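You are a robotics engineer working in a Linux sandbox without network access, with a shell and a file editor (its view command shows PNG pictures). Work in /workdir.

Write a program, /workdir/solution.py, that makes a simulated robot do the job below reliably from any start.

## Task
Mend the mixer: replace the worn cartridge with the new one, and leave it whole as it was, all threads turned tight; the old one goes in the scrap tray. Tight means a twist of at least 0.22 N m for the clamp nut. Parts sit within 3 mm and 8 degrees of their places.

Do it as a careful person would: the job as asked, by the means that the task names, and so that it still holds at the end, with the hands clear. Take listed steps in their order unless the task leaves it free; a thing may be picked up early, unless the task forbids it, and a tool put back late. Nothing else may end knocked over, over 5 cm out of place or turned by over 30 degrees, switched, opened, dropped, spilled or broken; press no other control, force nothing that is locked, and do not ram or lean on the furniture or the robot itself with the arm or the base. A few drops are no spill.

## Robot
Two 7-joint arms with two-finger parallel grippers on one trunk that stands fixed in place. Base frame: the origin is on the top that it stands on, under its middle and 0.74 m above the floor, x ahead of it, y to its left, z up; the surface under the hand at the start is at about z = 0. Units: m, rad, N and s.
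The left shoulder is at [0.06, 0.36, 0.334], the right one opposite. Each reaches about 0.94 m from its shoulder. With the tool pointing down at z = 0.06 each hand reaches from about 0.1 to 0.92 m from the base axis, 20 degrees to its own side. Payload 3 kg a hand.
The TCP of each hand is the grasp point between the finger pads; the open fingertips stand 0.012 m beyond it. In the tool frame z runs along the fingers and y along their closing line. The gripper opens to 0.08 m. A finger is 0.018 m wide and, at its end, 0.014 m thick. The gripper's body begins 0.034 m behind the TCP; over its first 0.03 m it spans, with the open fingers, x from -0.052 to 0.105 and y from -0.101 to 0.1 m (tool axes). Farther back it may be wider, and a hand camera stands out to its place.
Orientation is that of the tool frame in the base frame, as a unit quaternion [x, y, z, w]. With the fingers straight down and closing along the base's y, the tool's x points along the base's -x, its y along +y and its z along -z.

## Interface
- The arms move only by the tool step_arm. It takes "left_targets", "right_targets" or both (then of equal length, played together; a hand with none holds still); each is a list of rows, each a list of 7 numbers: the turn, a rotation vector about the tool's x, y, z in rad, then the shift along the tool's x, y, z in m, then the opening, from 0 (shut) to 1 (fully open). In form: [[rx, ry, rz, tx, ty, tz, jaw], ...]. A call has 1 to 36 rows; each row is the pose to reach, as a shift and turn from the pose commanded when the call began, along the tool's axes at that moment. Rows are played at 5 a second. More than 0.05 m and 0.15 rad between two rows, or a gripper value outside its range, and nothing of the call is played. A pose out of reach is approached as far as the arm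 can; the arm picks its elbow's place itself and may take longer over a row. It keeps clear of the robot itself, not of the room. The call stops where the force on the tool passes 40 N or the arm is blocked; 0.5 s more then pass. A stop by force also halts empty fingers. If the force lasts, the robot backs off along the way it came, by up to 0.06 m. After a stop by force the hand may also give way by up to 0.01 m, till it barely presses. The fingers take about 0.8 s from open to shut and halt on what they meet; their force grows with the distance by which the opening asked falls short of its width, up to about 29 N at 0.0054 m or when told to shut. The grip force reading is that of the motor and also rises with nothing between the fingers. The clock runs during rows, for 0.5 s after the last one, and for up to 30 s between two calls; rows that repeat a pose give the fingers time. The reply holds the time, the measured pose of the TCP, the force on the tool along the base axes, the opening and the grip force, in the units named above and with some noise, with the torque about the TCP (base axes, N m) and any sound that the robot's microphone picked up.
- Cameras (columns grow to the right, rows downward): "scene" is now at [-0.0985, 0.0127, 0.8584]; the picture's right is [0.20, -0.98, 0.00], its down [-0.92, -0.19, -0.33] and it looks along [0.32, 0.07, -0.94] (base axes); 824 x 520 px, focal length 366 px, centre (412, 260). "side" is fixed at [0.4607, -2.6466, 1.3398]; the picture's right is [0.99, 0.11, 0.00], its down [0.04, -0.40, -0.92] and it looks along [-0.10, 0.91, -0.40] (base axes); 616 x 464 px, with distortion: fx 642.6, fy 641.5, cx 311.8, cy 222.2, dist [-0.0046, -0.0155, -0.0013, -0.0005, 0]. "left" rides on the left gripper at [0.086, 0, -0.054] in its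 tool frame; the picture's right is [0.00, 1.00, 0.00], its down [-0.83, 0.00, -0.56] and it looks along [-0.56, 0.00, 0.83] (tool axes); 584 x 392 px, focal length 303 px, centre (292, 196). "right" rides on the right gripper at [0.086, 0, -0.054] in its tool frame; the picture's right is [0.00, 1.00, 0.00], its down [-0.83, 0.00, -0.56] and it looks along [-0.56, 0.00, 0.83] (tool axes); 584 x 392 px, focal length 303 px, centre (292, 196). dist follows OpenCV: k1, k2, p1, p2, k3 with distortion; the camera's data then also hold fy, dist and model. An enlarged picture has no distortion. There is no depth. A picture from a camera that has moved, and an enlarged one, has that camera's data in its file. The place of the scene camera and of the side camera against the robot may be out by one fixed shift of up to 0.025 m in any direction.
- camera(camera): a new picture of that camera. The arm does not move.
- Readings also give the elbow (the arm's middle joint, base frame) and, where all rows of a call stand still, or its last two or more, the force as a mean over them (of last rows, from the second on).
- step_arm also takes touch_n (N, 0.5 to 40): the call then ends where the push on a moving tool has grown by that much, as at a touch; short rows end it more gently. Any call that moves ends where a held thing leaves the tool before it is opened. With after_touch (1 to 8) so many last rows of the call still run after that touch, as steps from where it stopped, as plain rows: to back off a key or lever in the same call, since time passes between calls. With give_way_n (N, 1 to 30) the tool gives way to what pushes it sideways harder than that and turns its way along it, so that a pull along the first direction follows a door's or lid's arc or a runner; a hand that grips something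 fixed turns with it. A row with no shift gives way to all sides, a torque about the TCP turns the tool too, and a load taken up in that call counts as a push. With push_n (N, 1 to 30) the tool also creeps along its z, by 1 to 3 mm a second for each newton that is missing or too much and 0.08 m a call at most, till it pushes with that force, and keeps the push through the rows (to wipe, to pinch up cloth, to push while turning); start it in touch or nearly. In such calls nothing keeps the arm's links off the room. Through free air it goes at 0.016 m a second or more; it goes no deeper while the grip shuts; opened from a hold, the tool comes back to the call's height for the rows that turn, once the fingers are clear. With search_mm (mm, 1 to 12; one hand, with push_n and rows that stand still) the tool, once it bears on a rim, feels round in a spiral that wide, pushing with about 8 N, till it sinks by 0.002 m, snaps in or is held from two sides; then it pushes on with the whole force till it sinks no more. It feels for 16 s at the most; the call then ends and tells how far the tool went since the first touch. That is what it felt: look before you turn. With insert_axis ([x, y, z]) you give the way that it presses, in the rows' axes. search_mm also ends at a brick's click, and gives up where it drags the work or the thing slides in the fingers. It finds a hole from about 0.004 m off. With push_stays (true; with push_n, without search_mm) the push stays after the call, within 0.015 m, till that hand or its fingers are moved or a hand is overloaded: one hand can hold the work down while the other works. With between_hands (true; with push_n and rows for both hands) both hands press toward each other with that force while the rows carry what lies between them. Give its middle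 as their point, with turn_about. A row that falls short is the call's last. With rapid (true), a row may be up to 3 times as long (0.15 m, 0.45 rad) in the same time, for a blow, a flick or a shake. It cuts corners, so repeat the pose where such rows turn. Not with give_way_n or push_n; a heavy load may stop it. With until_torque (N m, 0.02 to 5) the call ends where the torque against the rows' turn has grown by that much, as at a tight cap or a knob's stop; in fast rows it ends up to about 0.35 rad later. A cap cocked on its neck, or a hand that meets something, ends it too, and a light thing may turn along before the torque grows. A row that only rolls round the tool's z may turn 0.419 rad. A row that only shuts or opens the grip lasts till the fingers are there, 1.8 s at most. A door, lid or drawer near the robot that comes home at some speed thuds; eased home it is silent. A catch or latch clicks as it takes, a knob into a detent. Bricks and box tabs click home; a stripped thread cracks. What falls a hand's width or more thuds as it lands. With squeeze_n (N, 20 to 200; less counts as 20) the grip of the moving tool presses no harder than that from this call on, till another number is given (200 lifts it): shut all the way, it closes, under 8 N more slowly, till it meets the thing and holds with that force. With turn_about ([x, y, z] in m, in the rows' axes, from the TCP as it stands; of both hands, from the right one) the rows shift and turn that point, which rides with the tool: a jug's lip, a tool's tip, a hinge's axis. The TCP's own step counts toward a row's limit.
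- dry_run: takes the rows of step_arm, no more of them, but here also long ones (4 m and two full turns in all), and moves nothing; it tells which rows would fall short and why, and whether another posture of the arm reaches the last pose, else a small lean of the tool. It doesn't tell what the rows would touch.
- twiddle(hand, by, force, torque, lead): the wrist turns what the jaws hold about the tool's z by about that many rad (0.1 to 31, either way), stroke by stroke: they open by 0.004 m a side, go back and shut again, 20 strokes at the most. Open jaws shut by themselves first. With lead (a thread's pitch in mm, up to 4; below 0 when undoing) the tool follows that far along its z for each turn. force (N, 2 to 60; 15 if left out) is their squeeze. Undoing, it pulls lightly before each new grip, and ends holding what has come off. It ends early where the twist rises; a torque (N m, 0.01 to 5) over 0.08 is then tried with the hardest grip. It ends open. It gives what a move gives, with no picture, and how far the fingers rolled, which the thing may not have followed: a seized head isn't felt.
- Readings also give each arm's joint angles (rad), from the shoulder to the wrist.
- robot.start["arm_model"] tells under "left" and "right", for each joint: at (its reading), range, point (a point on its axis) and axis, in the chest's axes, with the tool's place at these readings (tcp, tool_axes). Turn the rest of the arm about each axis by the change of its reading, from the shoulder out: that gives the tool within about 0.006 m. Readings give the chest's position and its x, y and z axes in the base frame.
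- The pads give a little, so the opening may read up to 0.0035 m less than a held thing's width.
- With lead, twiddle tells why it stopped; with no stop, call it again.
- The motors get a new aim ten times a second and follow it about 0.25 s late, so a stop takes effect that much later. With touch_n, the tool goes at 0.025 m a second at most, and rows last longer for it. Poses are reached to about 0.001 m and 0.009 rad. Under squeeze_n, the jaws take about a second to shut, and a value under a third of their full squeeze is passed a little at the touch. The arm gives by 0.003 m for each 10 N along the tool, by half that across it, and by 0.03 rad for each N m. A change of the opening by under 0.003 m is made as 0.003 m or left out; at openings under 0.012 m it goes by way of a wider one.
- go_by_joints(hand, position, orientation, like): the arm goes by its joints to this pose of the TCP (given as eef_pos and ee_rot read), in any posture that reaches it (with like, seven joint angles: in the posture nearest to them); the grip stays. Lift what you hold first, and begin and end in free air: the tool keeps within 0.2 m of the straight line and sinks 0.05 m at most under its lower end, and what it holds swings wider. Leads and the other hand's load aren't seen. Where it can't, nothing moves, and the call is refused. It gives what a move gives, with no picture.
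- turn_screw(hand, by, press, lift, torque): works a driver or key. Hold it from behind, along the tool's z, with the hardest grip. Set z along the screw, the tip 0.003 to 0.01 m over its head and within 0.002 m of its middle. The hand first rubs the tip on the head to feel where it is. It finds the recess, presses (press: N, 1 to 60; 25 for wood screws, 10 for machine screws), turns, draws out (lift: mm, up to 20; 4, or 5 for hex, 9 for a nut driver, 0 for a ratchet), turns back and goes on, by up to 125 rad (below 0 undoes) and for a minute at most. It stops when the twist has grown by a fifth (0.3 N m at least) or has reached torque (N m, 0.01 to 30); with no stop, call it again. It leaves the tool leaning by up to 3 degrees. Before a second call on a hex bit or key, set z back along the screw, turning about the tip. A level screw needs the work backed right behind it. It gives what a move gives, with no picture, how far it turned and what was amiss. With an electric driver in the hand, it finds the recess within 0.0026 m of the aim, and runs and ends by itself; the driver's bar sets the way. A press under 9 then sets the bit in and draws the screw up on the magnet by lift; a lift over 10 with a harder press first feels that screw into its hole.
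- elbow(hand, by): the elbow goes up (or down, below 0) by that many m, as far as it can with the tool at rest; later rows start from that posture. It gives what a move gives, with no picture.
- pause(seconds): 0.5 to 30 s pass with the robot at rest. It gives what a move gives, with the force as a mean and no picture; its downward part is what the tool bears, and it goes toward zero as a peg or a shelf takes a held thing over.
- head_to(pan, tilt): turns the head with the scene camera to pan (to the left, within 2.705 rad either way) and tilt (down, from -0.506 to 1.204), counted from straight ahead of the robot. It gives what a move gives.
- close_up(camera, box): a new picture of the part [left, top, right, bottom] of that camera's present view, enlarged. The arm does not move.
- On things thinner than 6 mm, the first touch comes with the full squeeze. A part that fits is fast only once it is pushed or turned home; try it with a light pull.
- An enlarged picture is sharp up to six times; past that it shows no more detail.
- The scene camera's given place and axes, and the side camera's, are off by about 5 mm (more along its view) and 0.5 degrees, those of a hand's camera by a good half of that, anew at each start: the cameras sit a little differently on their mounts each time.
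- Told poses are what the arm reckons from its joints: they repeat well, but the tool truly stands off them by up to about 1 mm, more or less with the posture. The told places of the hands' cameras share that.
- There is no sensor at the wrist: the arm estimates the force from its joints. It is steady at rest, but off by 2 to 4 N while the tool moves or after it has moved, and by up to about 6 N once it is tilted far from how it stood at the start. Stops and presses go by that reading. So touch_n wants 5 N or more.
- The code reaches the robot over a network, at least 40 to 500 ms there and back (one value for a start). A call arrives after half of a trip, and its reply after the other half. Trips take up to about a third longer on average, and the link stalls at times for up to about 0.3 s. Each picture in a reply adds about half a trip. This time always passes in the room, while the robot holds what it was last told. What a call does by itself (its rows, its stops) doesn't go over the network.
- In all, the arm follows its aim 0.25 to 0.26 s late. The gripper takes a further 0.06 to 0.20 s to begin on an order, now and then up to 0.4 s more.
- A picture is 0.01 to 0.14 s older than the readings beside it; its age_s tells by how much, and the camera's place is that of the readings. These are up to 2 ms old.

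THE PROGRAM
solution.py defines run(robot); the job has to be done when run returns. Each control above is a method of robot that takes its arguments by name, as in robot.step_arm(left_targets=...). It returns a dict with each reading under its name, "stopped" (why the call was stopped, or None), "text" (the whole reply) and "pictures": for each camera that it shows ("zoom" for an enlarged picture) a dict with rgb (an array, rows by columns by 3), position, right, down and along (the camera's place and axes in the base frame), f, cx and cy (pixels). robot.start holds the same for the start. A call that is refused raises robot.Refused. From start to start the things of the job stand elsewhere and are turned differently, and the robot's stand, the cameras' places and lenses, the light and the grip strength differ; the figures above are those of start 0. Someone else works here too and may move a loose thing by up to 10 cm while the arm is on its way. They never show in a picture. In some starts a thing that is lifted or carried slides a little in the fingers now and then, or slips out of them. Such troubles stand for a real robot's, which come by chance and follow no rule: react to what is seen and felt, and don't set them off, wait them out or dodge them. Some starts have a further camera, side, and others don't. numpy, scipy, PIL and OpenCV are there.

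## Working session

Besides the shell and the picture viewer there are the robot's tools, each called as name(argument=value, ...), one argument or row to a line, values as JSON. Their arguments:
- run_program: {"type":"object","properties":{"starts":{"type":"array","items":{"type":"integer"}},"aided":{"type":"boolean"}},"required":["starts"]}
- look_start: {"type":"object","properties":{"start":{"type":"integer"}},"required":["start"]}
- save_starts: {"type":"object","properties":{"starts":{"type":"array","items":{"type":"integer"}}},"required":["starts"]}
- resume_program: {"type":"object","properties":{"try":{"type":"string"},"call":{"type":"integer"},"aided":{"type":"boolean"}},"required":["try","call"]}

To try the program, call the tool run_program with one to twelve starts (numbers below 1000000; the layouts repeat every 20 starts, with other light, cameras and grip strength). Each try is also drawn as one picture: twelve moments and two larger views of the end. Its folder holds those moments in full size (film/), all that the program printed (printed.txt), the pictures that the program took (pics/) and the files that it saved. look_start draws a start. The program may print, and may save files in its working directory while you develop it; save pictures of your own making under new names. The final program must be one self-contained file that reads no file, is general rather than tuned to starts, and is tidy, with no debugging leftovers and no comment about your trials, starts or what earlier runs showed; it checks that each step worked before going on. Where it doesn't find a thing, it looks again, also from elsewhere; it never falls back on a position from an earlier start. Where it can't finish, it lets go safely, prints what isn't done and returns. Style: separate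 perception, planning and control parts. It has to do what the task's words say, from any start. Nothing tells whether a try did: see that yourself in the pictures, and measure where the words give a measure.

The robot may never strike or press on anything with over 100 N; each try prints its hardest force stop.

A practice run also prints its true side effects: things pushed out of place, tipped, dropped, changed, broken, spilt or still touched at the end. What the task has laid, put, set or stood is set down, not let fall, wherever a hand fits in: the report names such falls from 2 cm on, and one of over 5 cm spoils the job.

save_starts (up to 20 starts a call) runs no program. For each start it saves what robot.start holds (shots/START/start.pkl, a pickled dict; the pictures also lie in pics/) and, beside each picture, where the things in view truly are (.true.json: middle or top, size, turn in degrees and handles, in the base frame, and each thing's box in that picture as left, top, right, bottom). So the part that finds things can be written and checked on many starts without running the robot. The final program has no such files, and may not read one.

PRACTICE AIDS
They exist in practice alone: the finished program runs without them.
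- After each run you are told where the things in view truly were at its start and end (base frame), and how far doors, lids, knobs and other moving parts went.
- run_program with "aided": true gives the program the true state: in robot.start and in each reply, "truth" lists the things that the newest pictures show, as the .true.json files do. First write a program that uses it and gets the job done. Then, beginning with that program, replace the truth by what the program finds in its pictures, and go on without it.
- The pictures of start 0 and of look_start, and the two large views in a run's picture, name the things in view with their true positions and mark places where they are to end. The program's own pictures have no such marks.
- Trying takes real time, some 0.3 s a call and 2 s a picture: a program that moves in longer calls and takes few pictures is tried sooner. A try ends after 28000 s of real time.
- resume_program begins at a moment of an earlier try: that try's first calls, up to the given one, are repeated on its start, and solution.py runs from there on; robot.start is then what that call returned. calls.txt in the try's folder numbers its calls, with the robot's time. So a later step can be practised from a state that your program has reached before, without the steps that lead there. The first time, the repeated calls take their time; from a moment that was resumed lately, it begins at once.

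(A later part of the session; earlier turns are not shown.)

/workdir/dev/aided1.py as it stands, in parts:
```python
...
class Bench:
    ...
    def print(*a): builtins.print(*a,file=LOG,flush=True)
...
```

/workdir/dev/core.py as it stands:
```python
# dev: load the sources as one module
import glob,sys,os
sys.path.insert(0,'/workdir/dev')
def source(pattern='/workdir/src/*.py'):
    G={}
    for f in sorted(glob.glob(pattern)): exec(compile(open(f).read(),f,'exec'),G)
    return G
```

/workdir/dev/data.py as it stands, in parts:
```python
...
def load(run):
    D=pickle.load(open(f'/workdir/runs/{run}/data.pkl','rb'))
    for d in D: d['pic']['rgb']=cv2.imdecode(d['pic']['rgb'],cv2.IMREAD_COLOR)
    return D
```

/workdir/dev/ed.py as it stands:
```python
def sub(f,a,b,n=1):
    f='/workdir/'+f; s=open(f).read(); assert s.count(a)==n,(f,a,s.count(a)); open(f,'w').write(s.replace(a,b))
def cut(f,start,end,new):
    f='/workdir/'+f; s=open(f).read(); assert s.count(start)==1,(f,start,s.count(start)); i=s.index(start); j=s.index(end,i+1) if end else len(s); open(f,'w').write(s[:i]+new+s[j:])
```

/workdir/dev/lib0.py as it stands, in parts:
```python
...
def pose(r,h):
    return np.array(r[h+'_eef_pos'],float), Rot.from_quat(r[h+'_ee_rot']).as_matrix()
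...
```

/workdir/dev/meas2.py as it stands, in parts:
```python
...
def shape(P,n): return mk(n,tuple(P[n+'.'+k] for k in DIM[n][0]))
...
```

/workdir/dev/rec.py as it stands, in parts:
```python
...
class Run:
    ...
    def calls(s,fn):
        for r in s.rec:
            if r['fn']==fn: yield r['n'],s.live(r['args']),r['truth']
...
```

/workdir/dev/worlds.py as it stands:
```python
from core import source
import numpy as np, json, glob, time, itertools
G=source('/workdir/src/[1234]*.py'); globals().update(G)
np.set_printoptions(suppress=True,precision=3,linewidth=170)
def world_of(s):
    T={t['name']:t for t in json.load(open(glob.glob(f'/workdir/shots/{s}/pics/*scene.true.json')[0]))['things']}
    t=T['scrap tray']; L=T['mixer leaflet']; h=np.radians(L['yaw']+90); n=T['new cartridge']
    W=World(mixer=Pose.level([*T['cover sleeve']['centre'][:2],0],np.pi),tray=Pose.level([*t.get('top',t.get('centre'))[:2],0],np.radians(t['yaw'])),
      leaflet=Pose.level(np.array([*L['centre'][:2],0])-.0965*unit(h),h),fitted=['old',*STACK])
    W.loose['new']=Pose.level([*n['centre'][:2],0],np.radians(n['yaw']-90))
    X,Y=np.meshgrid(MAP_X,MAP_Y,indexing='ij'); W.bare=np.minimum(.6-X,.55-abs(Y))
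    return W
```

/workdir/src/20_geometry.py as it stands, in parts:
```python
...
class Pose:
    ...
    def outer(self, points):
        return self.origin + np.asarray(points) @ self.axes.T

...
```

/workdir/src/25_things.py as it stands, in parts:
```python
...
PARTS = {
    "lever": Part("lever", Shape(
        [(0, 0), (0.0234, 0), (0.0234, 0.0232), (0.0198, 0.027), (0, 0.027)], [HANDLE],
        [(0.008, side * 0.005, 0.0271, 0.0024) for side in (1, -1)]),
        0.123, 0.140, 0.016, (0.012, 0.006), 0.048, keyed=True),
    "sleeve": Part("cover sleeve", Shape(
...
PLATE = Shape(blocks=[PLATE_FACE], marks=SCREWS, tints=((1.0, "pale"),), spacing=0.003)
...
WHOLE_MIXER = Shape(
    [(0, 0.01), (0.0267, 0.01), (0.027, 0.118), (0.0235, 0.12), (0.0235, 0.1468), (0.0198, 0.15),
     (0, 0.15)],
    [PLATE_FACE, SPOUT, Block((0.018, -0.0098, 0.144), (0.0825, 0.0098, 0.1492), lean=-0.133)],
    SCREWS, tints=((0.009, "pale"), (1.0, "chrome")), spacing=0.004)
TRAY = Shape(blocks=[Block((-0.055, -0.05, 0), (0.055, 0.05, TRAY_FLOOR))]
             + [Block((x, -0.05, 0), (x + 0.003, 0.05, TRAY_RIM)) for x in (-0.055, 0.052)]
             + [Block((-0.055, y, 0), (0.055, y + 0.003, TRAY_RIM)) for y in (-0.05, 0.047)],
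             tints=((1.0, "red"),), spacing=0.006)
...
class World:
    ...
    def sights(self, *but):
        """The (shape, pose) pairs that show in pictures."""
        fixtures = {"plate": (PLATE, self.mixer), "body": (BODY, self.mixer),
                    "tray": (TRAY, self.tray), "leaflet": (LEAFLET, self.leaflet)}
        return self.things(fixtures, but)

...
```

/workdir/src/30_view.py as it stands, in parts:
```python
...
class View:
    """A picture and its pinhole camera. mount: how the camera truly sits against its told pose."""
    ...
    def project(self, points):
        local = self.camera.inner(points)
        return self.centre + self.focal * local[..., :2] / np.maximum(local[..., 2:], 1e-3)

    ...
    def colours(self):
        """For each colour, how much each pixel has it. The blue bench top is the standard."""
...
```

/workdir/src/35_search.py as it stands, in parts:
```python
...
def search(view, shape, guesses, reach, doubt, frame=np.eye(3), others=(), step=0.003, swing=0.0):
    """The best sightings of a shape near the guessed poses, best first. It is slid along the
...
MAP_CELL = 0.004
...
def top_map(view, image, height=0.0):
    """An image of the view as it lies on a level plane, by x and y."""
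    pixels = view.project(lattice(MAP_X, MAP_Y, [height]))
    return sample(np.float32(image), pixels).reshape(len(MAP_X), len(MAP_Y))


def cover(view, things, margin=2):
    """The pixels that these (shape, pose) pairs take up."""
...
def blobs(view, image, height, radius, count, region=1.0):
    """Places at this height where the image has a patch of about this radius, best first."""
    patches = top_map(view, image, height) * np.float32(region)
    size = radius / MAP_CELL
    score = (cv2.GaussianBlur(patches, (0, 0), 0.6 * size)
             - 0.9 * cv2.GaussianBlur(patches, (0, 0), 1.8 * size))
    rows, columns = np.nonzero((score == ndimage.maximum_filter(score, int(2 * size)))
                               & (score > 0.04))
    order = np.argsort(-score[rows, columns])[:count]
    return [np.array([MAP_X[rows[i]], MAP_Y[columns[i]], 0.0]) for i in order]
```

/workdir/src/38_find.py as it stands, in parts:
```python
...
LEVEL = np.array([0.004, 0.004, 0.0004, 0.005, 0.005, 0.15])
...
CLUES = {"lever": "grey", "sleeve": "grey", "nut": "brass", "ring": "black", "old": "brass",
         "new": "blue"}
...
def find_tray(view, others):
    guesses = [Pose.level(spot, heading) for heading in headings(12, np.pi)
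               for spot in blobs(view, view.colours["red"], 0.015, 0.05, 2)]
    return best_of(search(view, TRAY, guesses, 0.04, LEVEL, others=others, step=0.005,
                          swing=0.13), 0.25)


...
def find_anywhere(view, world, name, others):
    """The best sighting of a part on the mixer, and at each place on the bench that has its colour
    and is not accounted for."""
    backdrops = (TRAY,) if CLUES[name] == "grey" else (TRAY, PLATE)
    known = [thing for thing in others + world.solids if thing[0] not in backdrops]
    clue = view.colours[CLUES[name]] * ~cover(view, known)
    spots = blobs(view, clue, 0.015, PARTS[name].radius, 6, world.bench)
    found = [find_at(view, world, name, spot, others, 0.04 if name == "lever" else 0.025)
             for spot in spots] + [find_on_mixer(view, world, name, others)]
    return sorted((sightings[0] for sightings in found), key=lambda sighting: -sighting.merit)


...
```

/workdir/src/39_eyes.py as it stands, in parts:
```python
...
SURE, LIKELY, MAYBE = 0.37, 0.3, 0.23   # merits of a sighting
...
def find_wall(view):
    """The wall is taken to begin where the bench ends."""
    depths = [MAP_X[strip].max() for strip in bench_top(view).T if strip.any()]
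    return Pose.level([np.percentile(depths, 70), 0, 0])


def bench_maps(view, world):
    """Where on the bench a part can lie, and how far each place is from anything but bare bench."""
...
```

View /workdir/m.png

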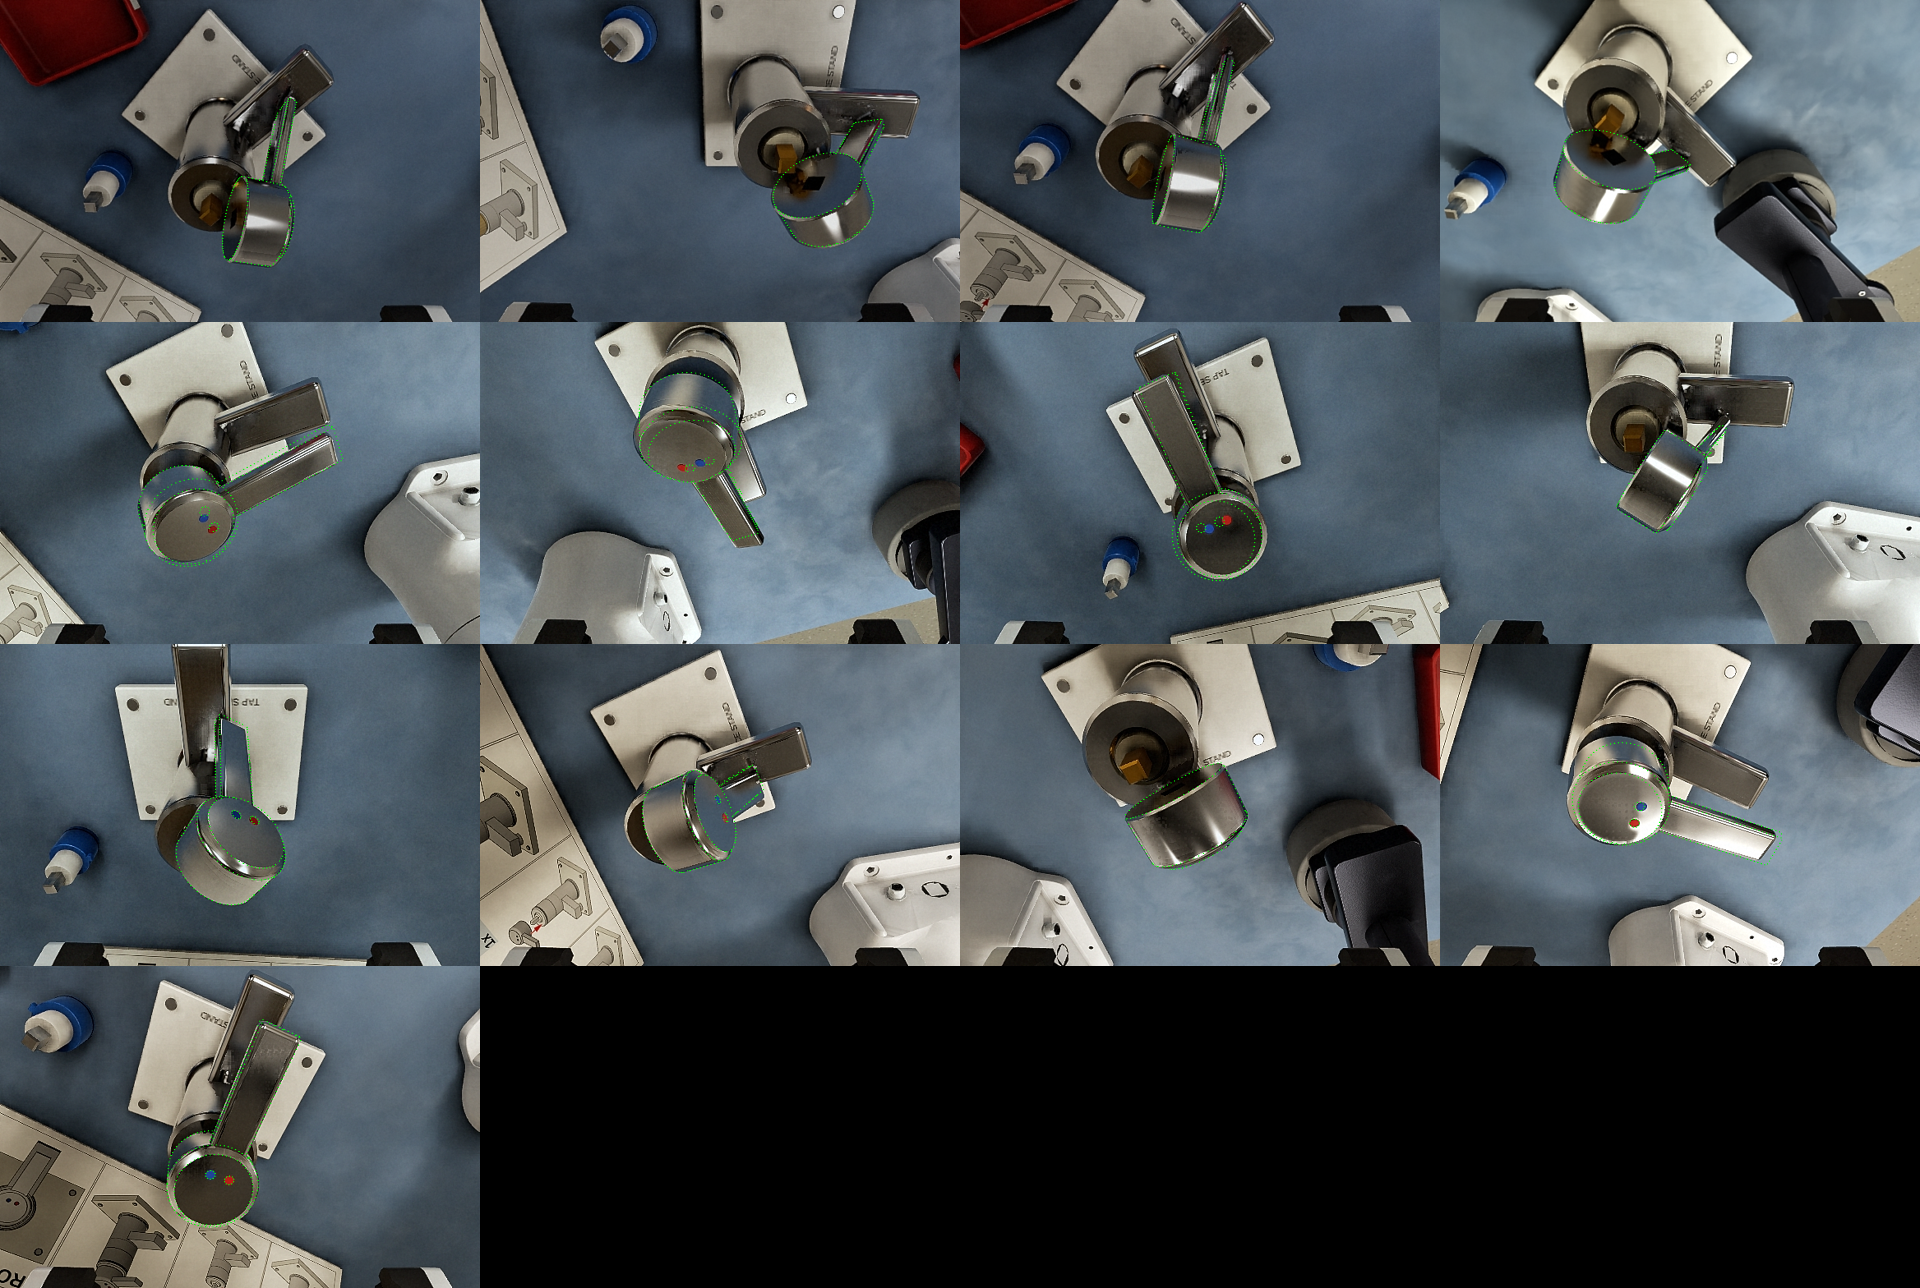

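```bash
cd /workdir/dev && cat > t_bulk.py <<'EOF'
from rec import *
import cv2,time,glob
from multiprocessing import Pool
def open_bench(view,world,k=21):
    plain=np.maximum(view.colours["bench"],cover(view,world.sights("leaflet")))
    foreign=np.uint8(top_map(view,plain,0.015)<0.5)
    return cv2.dilate(cv2.morphologyEx(foreign,cv2.MORPH_OPEN,cv2.getStructuringElement(cv2.MORPH_ELLIPSE,(k,k))),np.ones((5,5),np.uint8))==0
def one(name):
    R=Run(name); s=int(name.split('start')[1])%20; out=[]; ims=[]
    st=pickle.load(open(f'/workdir/shots/{s}/start.pkl','rb'))
    for n,a,truth in R.calls('find_anywhere'):
        view,world,nm,scr=a; t=truth.get(nm)
        b,_=bench_maps(View(st['pictures']['scene']),world)
        res=[]
        for filt in (0,1):
            world.bench=b&open_bench(view,world) if filt else b
            f=[x for x in find_anywhere(view,world,nm,scr)[:3] if x.merit>=MAYBE]
            d=[np.linalg.norm(x.pose.outer(PARTS[nm].shape.middle)-t['centre']) for x in f]
            res.append((sum(x>.04 for x in d),int(any(x<=.04 for x in d))))
            if filt and res[-1][0]:
                im=view.rgb.copy()
                for x,e in zip(f,d):
                    if e>.04:
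                        for p in view.project(x.pose.outer(PARTS[nm].shape.points)): cv2.circle(im,tuple(np.int32(p)),1,(0,255,0),-1)
                ims.append(cv2.resize(im,(480,322)))
        out.append((name,n,nm,*res[0],*res[1]))
    return out,ims
if __name__=='__main__':
    names=[d.split('/')[-1] for p in sys.argv[1:] for d in sorted(glob.glob('/workdir/runs/'+p))]
    rs=Pool(4).map(one,names); O=sum((r[0] for r in rs),[]); ims=sum((r[1] for r in rs),[])[:20]
    A=np.array([o[3:] for o in O]); print(len(O),'false,true before',A[:,:2].sum(0),'after',A[:,2:].sum(0))
    print([o for o in O if o[4]!=o[6]])
    while len(ims)%4 or not ims: ims.append(np.zeros((322,480,3),np.uint8))
    cv2.imwrite('/workdir/m.png',np.vstack([np.hstack(ims[i:i+4]) for i in range(0,len(ims),4)])[...,::-1])
EOF
nproc; time OMP_NUM_THREADS=1 python3 t_bulk.py '049*'
```

```text
2
42 false,true before [64 32] after [39 32]
[]
real	5m12.785s
user	9m29.451s
sys	0m3.607s
```

View /workdir/m.png

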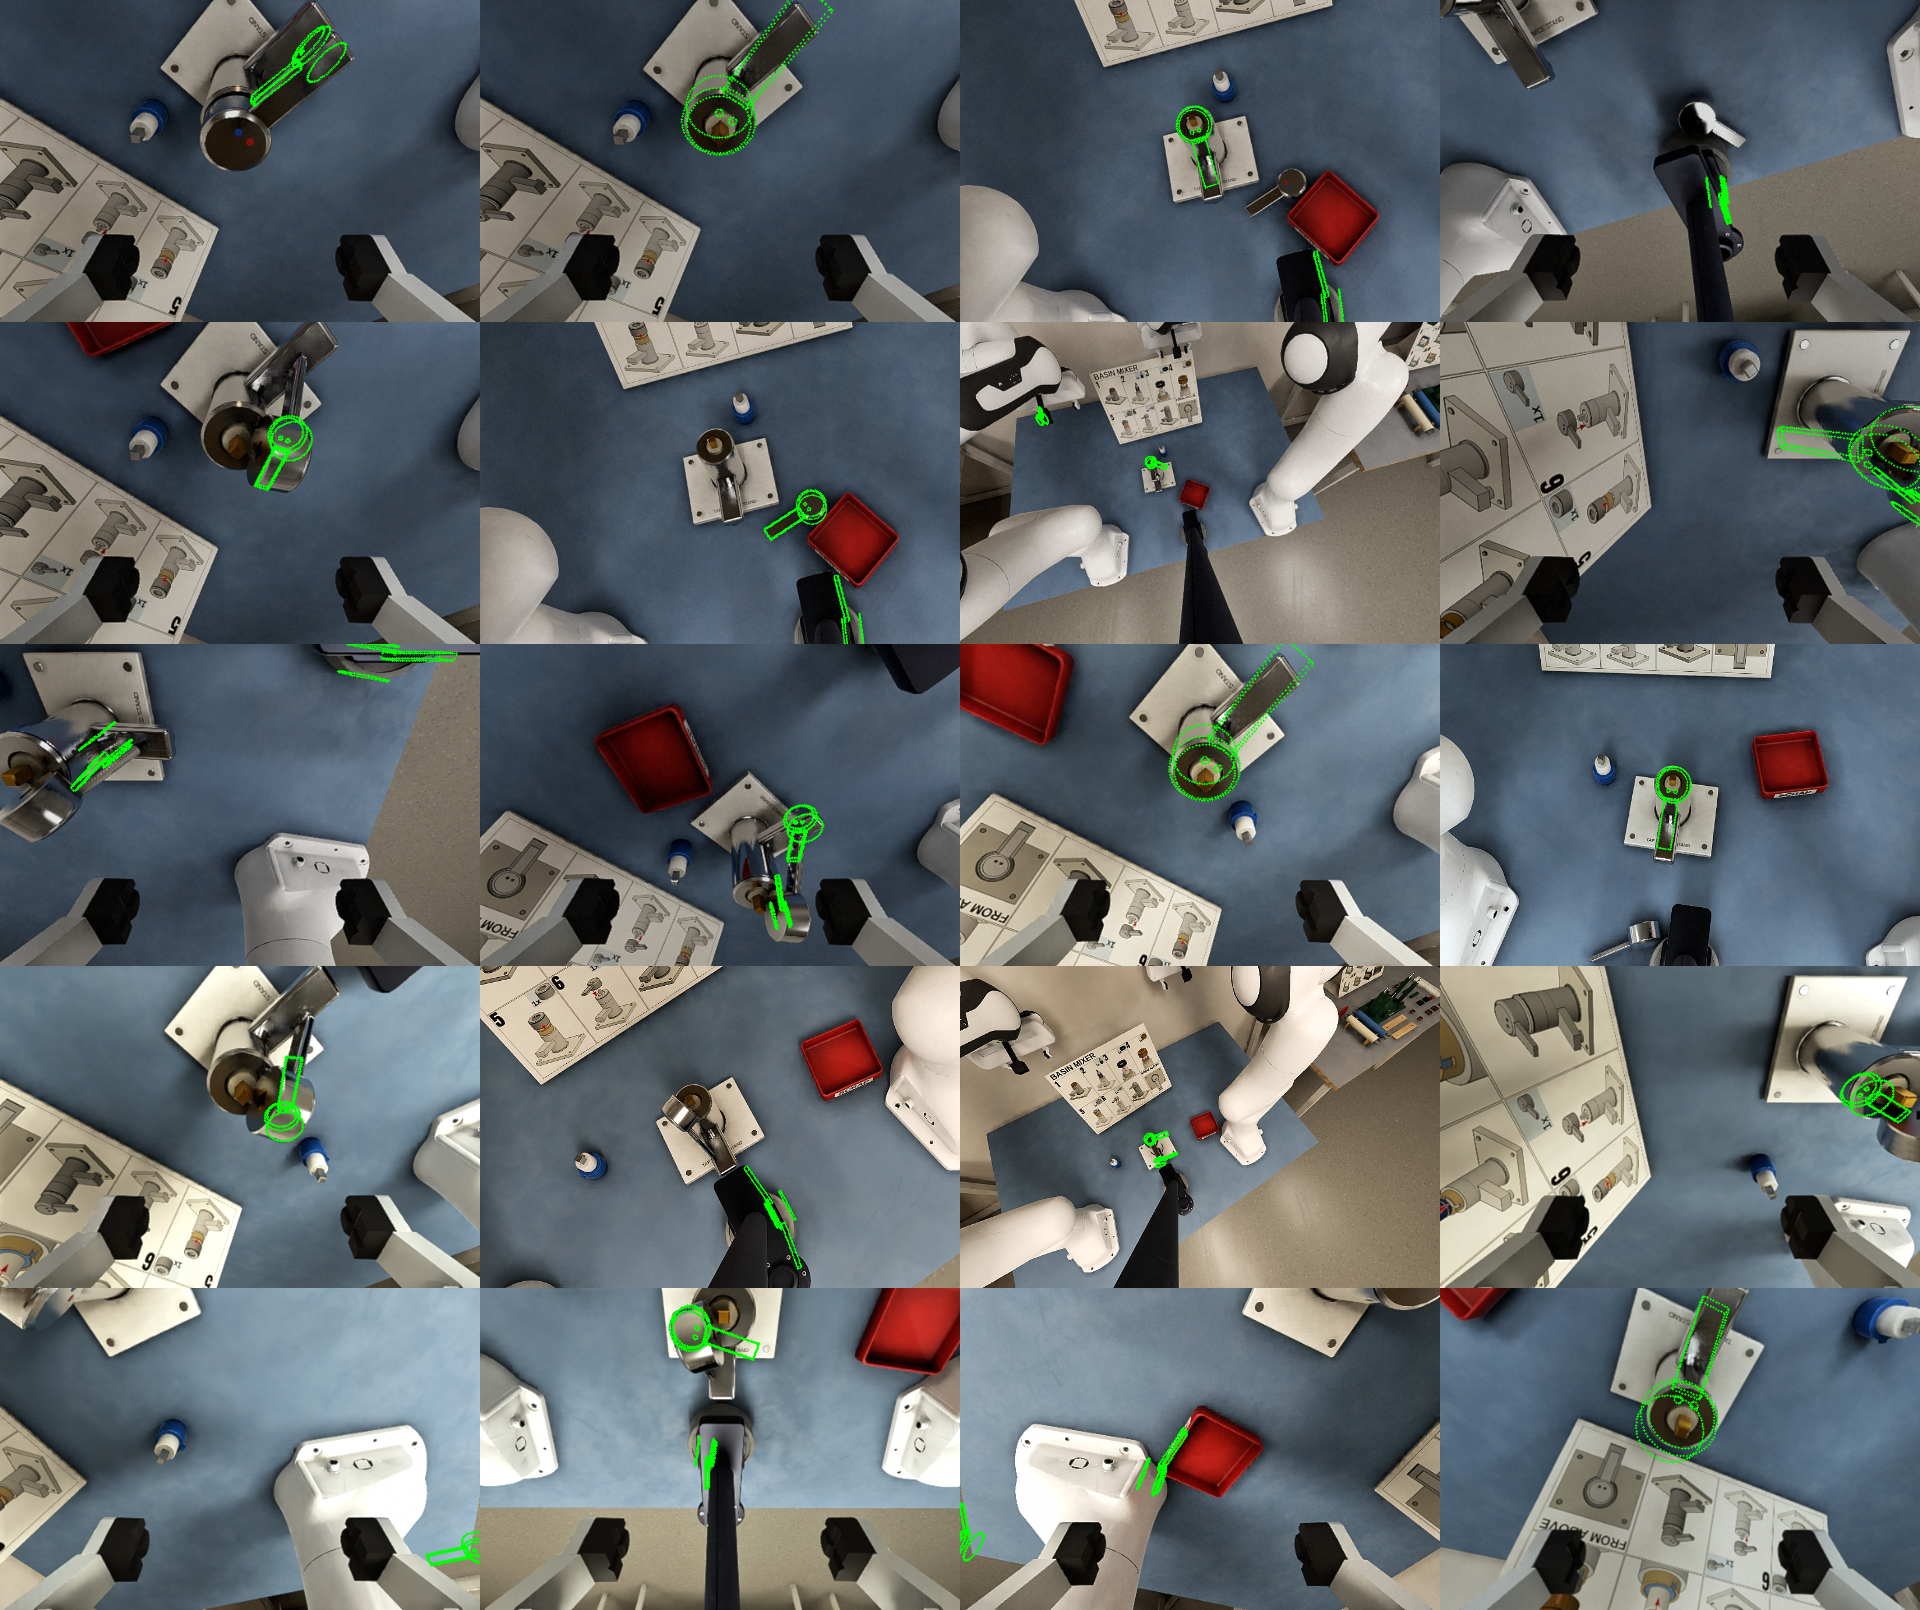

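```bash
cd /workdir/dev && cat > t_tmp.py <<'EOF'
from ed import *
sub('src/35_search.py','''    """Places at this height where the image has a patch of about this radius, best first."""
    patches = top_map(view, image, height) * np.float32(region)
    size = radius / MAP_CELL
''','''    """Places at this height where the image has a patch of about this radius, best first. Much
    wider patches, such as an arm or the wall, are taken out before."""
    size = radius / MAP_CELL
    disc = cv2.getStructuringElement(cv2.MORPH_ELLIPSE, (2 * int(1.8 * size) + 1,) * 2)
    patches = cv2.morphologyEx(top_map(view, image, height), cv2.MORPH_TOPHAT, disc) * np.float32(region)
''')
sub('src/38_find.py','''    clue = view.colours[CLUES[name]] * ~cover(view, known)
    spots = blobs(view, clue, 0.015, PARTS[name].radius, 6, world.bench)
''','''    unknown = top_map(view, ~cover(view, known), 0.015)
    spots = blobs(view, view.colours[CLUES[name]], 0.015, PARTS[name].radius, 6, world.bench * unknown)
''')
EOF
python3 t_tmp.py; cat > t_bulk2.py <<'EOF'
from rec import *
import cv2,time,glob
from multiprocessing import Pool
def one(name):
    R=Run(name); s=int(name.split('start')[1])%20; out=[]
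    st=pickle.load(open(f'/workdir/shots/{s}/start.pkl','rb'))
    for n,a,truth in R.calls('find_anywhere'):
        view,world,nm,scr=a; t=truth.get(nm)
        world.bench,_=bench_maps(View(st['pictures']['scene']),world)
        f=[x for x in find_anywhere(view,world,nm,scr)[:3] if x.merit>=MAYBE]
        c=[x.pose.outer(PARTS[nm].shape.middle) for x in f]
        d=[np.linalg.norm(x-t['centre']) for x in c]
        out.append((name,n,nm,sum(x>.04 for x in d),int(any(x<=.04 for x in d)),[tuple((x[:2]*1000).round().astype(int).tolist()) for x,e in zip(c,d) if e>.04 and np.linalg.norm((x-world.mixer.origin)[:2])>.13]))
    return out
if __name__=='__main__':
    names=[d.split('/')[-1] for p in sys.argv[1:] for d in sorted(glob.glob('/workdir/runs/'+p))]
    O=sum(Pool(2).map(one,names,1),[])
    A=np.array([o[3:5] for o in O]); print(len(O),'false,true',A.sum(0)); print(sum((o[5] for o in O),[]))
EOF
time OMP_NUM_THREADS=1 python3 t_bulk2.py '049*'; cat > t_tmp.py <<'EOF'
from worlds import *
import pickle
for s in [*range(20),*range(80,100)]:
    st=pickle.load(open(f'/workdir/shots/{s}/start.pkl','rb'))
    v=View(st['pictures']['scene']); W=world_of(s); true=W.loose.pop('new'); W.wall=find_wall(v)
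    seen=search(v,WHOLE_MIXER,[W.mixer],.04,LEVEL*[2,2,25,1,1,1],step=.008,swing=.1)[0].pose
    v=View(st['pictures']['scene'],Pose((W.mixer.origin-seen.origin)@v.told.axes,np.eye(3)))
    tr=find_tray(v,W.sights('tray','leaflet')); W.bench,W.bare=bench_maps(v,W)
    known=[t for t in W.sights('new')+W.solids if t[0] not in (TRAY,PLATE)]
    sp=blobs(v,v.colours['blue'],.015,.0175,6,W.bench*top_map(v,~cover(v,known),.015))
    d=[round(1000*np.linalg.norm(p-true.origin)) for p in sp]
    print(s,'tray',None if tr is None else round(1000*np.linalg.norm(tr.origin-W.tray.origin)),'new',d,end=' | ')
EOF
python3 t_tmp.py
```

```text
42 false,true [48 32]
[(34, -36), (-87, -12), (187, 9), (34, -36), (729, 609), (89, 279), (115, 230), (322, 705), (-45, 38), (357, 268), (245, 326), (34, -37), (-33, -35), (36, -37), (-50, -23), (14, 138), (314, 594), (-144, 595), (-190, -44), (-180, 34), (101, -271), (243, -646), (311, -657), (453, -685), (567, 588), (510, 605), (234, 798), (-66, 23)]
0 tray 2 new [9] | 1 tray 2 new [10] | 2 tray 1 new [] | 3 tray 4 new [13] | 4 tray 1 new [] | 5 tray 1 new [12] | 6 tray 1 new [9] | 7 tray 2 new [11] | 8 tray 1 new [] | 9 tray 2 new [14] | 10 tray 1 new [15] | 11 tray 3 new [13] | 12 tray 1 new [9] | 13 tray 4 new [11] | 14 tray 2 new [11] | 15 tray 3 new [] | 16 tray 2 new [15] | 17 tray 2 new [9] | 18 tray 2 new [12] | 19 tray 2 new [13] | 80 tray 0 new [13] | 81 tray 3 new [10] | 82 tray 2 new [13] | 83 tray 1 new [] | 84 tray 4 new [] | 85 tray 4 new [16] | 86 tray 2 new [9] | 87 tray 2 new [11] | 88 tray 0 new [8] | 89 tray 2 new [11] | 90 tray 1 new [15] | 91 tray 1 new [13] | 92 tray 1 new [12] | 93 tray 2 new [14] | 94 tray 1 new [11] | 95 tray 2 new [] | 96 tray 3 new [15] | 97 tray 1 new [9] | 98 tray 1 new [12] | 99 tray 4 new [13] |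 
real	2m46.136s
user	5m7.850s
sys	0m2.890s
```

```bash
cd /workdir && ls && cat build.sh && wc -l src/*.py && diff -r old/src_ctx12 src | head -300
```

```text
build.sh
dev
lg
m.png
m2.png
old
pics
runs
shots
solution.py
src
start0
#!/bin/bash
cd /workdir
python3 - "$@" <<'P'
import sys,glob
fs=sorted(glob.glob('src/*.py'))+sys.argv[1:]
open('solution.py','w').write('\n\n\n'.join(open(f).read().strip('\n') for f in fs)+'\n')
P
python3 -c "import ast;ast.parse(open('solution.py').read())" && wc -l solution.py
    41 src/10_head.py
   222 src/20_geometry.py
   174 src/25_things.py
   180 src/30_view.py
   134 src/35_search.py
   138 src/38_find.py
   159 src/39_eyes.py
   199 src/40_reach.py
   277 src/45_plan.py
   147 src/50_control.py
   438 src/60_hands.py
   285 src/70_job.py
  2394 total
diff -r old/src_ctx12/25_things.py src/25_things.py
83a84
> WALL = Shape(blocks=[Block((0, -1.5, 0), (0.5, 1.5, 1.5))], spacing=0.5)
122a124
>     wall: Pose = None                              # on the far edge of the bench, x pointing into it
137c139,140
<         return TRUNK + ([] if self.leaflet is None else [(LEAFLET_BULK, self.leaflet)])
---
>         return TRUNK + [thing for thing in ((LEAFLET_BULK, self.leaflet), (WALL, self.wall))
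>                         if thing[1] is not None]
diff -r old/src_ctx12/35_search.py src/35_search.py
124,125c124,125
<     """Places at this height where the image has a patch of about this radius, best first."""
<     patches = top_map(view, image, height) * np.float32(region)
---
>     """Places at this height where the image has a patch of about this radius, best first. Much
>     wider patches, such as an arm or the wall, are taken out before."""
126a127,128
>     disc = cv2.getStructuringElement(cv2.MORPH_ELLIPSE, (2 * int(1.8 * size) + 1,) * 2)
>     patches = cv2.morphologyEx(top_map(view, image, height), cv2.MORPH_TOPHAT, disc) * np.float32(region)
diff -r old/src_ctx12/38_find.py src/38_find.py
71a72,84
> def tipped_levers(mixer):
>     """Poses of a lever that has missed the stem and tipped toward its handle. Tipped far, it stands
>     with that on the spout, and its hub may have rolled round the stem."""
>     tip = HANDLE.pose.outer([HANDLE.half[0], 0, 0])
>     for angle in headings(24):
>         level = mixer.shifted(0.143 * UP).turned(angle * UP)
>         yield from (level.turned(dip * level.axes[:, 1]) for dip in (0.2, 0.4, 0.6, 0.85, 1.1))
>         for dip, roll in lattice((1.35, 1.5, 1.65), np.linspace(-1.05, 1.05, 15)):
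>             pose = level @ Pose(np.array([0.013, 0, 0]), turn([0, dip, 0]) @ turn(roll * UP))
>             if SPOUT.distance(mixer.inner(pose.outer(tip))) < 0.012:
>                 yield pose
> 
> 
79c92,94
<     if name != "lever":
---
>     if name == "lever":
>         guesses += tipped_levers(world.mixer)
>     else:
104,105c119,120
<     clue = view.colours[CLUES[name]] * ~cover(view, known)
<     spots = blobs(view, clue, 0.015, PARTS[name].radius, 6, world.bench)
---
>     unknown = top_map(view, ~cover(view, known), 0.015)
>     spots = blobs(view, view.colours[CLUES[name]], 0.015, PARTS[name].radius, 6, world.bench * unknown)
diff -r old/src_ctx12/39_eyes.py src/39_eyes.py
67,68c67,68
< def bench_maps(view, world):
<     """Where on the bench a part can lie, and how far each place is from anything but bare bench."""
---
> def bench_top(view):
>     """A map of the large patches of bench top that show in a view."""
72,73c72,84
<     large = np.isin(patches, 1 + np.flatnonzero(sizes[1:] > 0.1 * sizes[1:].max()))
<     hull = cv2.convexHull(cv2.findNonZero(large.astype(np.uint8)))
---
>     return np.isin(patches, 1 + np.flatnonzero(sizes[1:] > 0.1 * sizes[1:].max()))
> 
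> 
> def find_wall(view):
>     """The wall is taken to begin where the bench ends."""
>     depths = [MAP_X[strip].max() for strip in bench_top(view).T if strip.any()]
>     return Pose.level([np.percentile(depths, 70), 0, 0])
> 
> 
> def bench_maps(view, world):
>     """Where on the bench a part can lie, and how far each place is from anything but bare bench."""
>     blue = bench_top(view)
>     hull = cv2.convexHull(cv2.findNonZero(blue.astype(np.uint8)))
diff -r old/src_ctx12/50_control.py src/50_control.py
141c141
<         tool = tool_at(self.side, [np.clip(distance, 0.36, 0.6), azimuth, height, 0, 0, 0])
---
>         tool = tool_at(self.side, [np.clip(distance, 0.36, 0.5), azimuth, height, 0, 0, 0])
diff -r old/src_ctx12/60_hands.py src/60_hands.py
5a6
> SEARCHES = 3       # how often the whole bench is searched in vain for the sake of one step
20a22
>         self.vain_searches = 0          # whole searches in this step that brought no sure sighting
199a202,211
>     def search_for(self, name, lead, best):
>         """The first sure sighting of a part as (merit, pose); failing that the best, this one included."""
>         for spot in self.suspects(name, lead):
>             with suppress(Trouble):
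>                 best = max(best, self.inspect(name, spot), key=lambda found: found[0])
>             if best[0] >= SURE:
>                 return best
>         self.vain_searches += 1
>         return best
> 
211,215c223,224
<         for spot in self.suspects(name, lead) if merit < SURE else ():
<             with suppress(Trouble):
<                 merit, pose = max((merit, pose), self.inspect(name, spot), key=lambda found: found[0])
<             if merit >= SURE:
<                 break
---
>         if merit < SURE and self.vain_searches < SEARCHES:
>             merit, pose = self.search_for(name, lead, (merit, pose))
diff -r old/src_ctx12/70_job.py src/70_job.py
29a30
>         self.vain_searches = 0
41a43,44
>         scene.mount = None
>         world.wall = find_wall(scene.view())
44d46
<         scene.mount = None
```

```bash
cd /workdir && cat src/35_search.py
```

```text
def colour_support(view, shape, pose, others=(), offsets=np.zeros((1, 3))):
    """For each offset of the shape, how well the picture has its colours (0 to 1)."""
    patches = view.skin(shape, pose, others)
    shares = [sample(view.colours[colour], view.project(thinned(points, 40) + offsets[:, None]))
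              .mean(1) for colour, points in patches.items()]
    weights = [np.sqrt(len(points)) for points in patches.values()]
    return np.average(shares, 0, weights) if shares else np.full(len(offsets), 0.5)


def thinned(rows, most):
    return rows[::max(1, len(rows) // most)]


@dataclass
class Sighting:
    pose: Pose
    edges: float    # how well the picture bears out its edges, 0 to 1
    colour: float   # and its colours
    shown: float    # the share of its outline that is in the picture and not hidden

    @property
    def merit(self):
        return self.edges * min(1.0, 0.15 + 1.1 * self.colour) * min(1.0, 0.2 + 1.3 * self.shown)


def rate(view, shape, pose, others=()):
    outline = pose.outer(shape.outline(pose.inner(view.camera.origin))[0])
    shown = view.frames(view.project(outline)) & ~view.hidden(outline, others)
    return Sighting(pose, edge_support(view, shape, pose, others)[0],
                    float(colour_support(view, shape, pose, others)[0]),
                    shown.sum() / max(len(shown), 1))


def sweep(view, shape, pose, plane, reach, step, others=()):
    """Slide the shape over a plane (two axes, as columns). Gives the best score and pose."""
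    points, _, normals = view.outline(shape, pose, others)
    if len(points) < 12:
        return -1.0, pose
    steps = np.arange(-round(reach / step), round(reach / step) + 1) * step
    offsets = lattice(steps, steps) @ plane.T
    pixels = view.project(pose.outer(thinned(points, 130)) + offsets[:, None])
    edges = sample(view.soft_edges(0.6 * step * view.scale(pose.origin)), pixels)
    scores = (edges * doubled(thinned(normals, 130))).sum(2).mean(1)
    scores += 0.5 * colour_support(view, shape, pose, others, offsets)
    return scores.max(), pose.shifted(offsets[scores.argmax()])


def settle(view, shape, pose, doubt, frame=np.eye(3), others=(), slack=0.001):
    """Move the shape onto its edges. doubt: of its shift along the frame's axes and its turn
    about them."""
    middle = pose.outer(shape.middle)

    def moved(numbers):
        return pose.turned(frame @ numbers[3:], middle).shifted(frame @ numbers[:3])

    spans = np.geomspace(max(2.5, slack * view.scale(middle)), 1.5, 4)
    return moved(fit_edges([(view, shape, moved)], doubt, spans, others))


def slide(view, shape, pose, way, reach, doubt, frame=np.eye(3), others=()):
    """The sighting of a shape that can hardly have moved but along one line."""
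    _, pose = sweep(view, shape, pose, np.column_stack([way, 0 * way]), reach, 0.001, others)
    return rate(view, shape, settle(view, shape, pose, doubt, frame, others), others)


def reconcile(views, shape, pose, doubt, others):
    """The shape's pose as each of several views has it. They agree on its turn, but on its place
    only as well as the arm knows where it held the camera."""
    middle = pose.outer(shape.middle)

    def moved(index, numbers):
        shift = numbers[:3] + numbers[6:].reshape(-1, 3)[index]
        return pose.turned(numbers[3:6], middle).shifted(shift)

    spans = np.geomspace(max(2.5, 0.003 * views[-1].scale(middle)), 1.5, 6)
    numbers = fit_edges([(view, shape, partial(moved, index)) for index, view in enumerate(views)],
                        [*doubt, *[0.0007, 0.0007, 0.0003] * len(views)], spans, others)
    return [moved(index, numbers) for index in range(len(views))]


def search(view, shape, guesses, reach, doubt, frame=np.eye(3), others=(), step=0.003, swing=0.0):
    """The best sightings of a shape near the guessed poses, best first. It is slid along the
    frame's first two axes by up to reach, and swung a little about the third."""
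    plane = frame[:, :2]
    rough = sorted((sweep(view, shape, guess, plane, reach, step, others) for guess in guesses),
                   key=lambda found: -found[0])
    sightings = []
    for _, pose in rough[:6]:
        swung = [pose.turned(angle * frame[:, 2], pose.outer(shape.middle))
                 for angle in np.unique(swing * np.linspace(-1, 1, 5))]
        _, pose = max((sweep(view, shape, start, plane, 1.4 * step, step / 3, others)
                       for start in swung), key=lambda found: found[0])
        pose = settle(view, shape, pose, doubt, frame, others, step / 3)
        sightings.append(rate(view, shape, pose, others))
    return sorted(sightings, key=lambda sighting: -sighting.merit)


MAP_CELL = 0.004
MAP_X, MAP_Y = np.arange(-0.2, 0.9, MAP_CELL), np.arange(-0.8, 0.8, MAP_CELL)


def top_map(view, image, height=0.0):
    """An image of the view as it lies on a level plane, by x and y."""
    pixels = view.project(lattice(MAP_X, MAP_Y, [height]))
    return sample(np.float32(image), pixels).reshape(len(MAP_X), len(MAP_Y))


def cover(view, things, margin=2):
    """The pixels that these (shape, pose) pairs take up."""
    mask = np.zeros(view.rgb.shape[:2], np.uint8)
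    for shape, pose in things:
        clouds = [np.vstack([points for points, _ in block.edges(0.02)]) for block in shape.blocks]
        clouds += [np.vstack([radius * unit(spread(0.0, 2 * np.pi, 0.4)) + height * UP
                              for radius, height in side]) for side in shape.sides]
        for cloud in clouds:
            placed = pose.outer(cloud)
            pixels = view.project(placed[view.camera.inner(placed)[:, 2] > 0.02])
            if len(pixels) > 2:
                cv2.fillConvexPoly(mask, cv2.convexHull(np.rint(pixels).astype(np.int32)), 1)
    return cv2.dilate(mask, np.ones((2 * margin + 1,) * 2, np.uint8)).astype(bool)


def blobs(view, image, height, radius, count, region=1.0):
    """Places at this height where the image has a patch of about this radius, best first. Much
    wider patches, such as an arm or the wall, are taken out before."""
    size = radius / MAP_CELL
    disc = cv2.getStructuringElement(cv2.MORPH_ELLIPSE, (2 * int(1.8 * size) + 1,) * 2)
    patches = cv2.morphologyEx(top_map(view, image, height), cv2.MORPH_TOPHAT, disc) * np.float32(region)
    score = (cv2.GaussianBlur(patches, (0, 0), 0.6 * size)
             - 0.9 * cv2.GaussianBlur(patches, (0, 0), 1.8 * size))
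    rows, columns = np.nonzero((score == ndimage.maximum_filter(score, int(2 * size)))
                               & (score > 0.04))
    order = np.argsort(-score[rows, columns])[:count]
    return [np.array([MAP_X[rows[i]], MAP_Y[columns[i]], 0.0]) for i in order]
```

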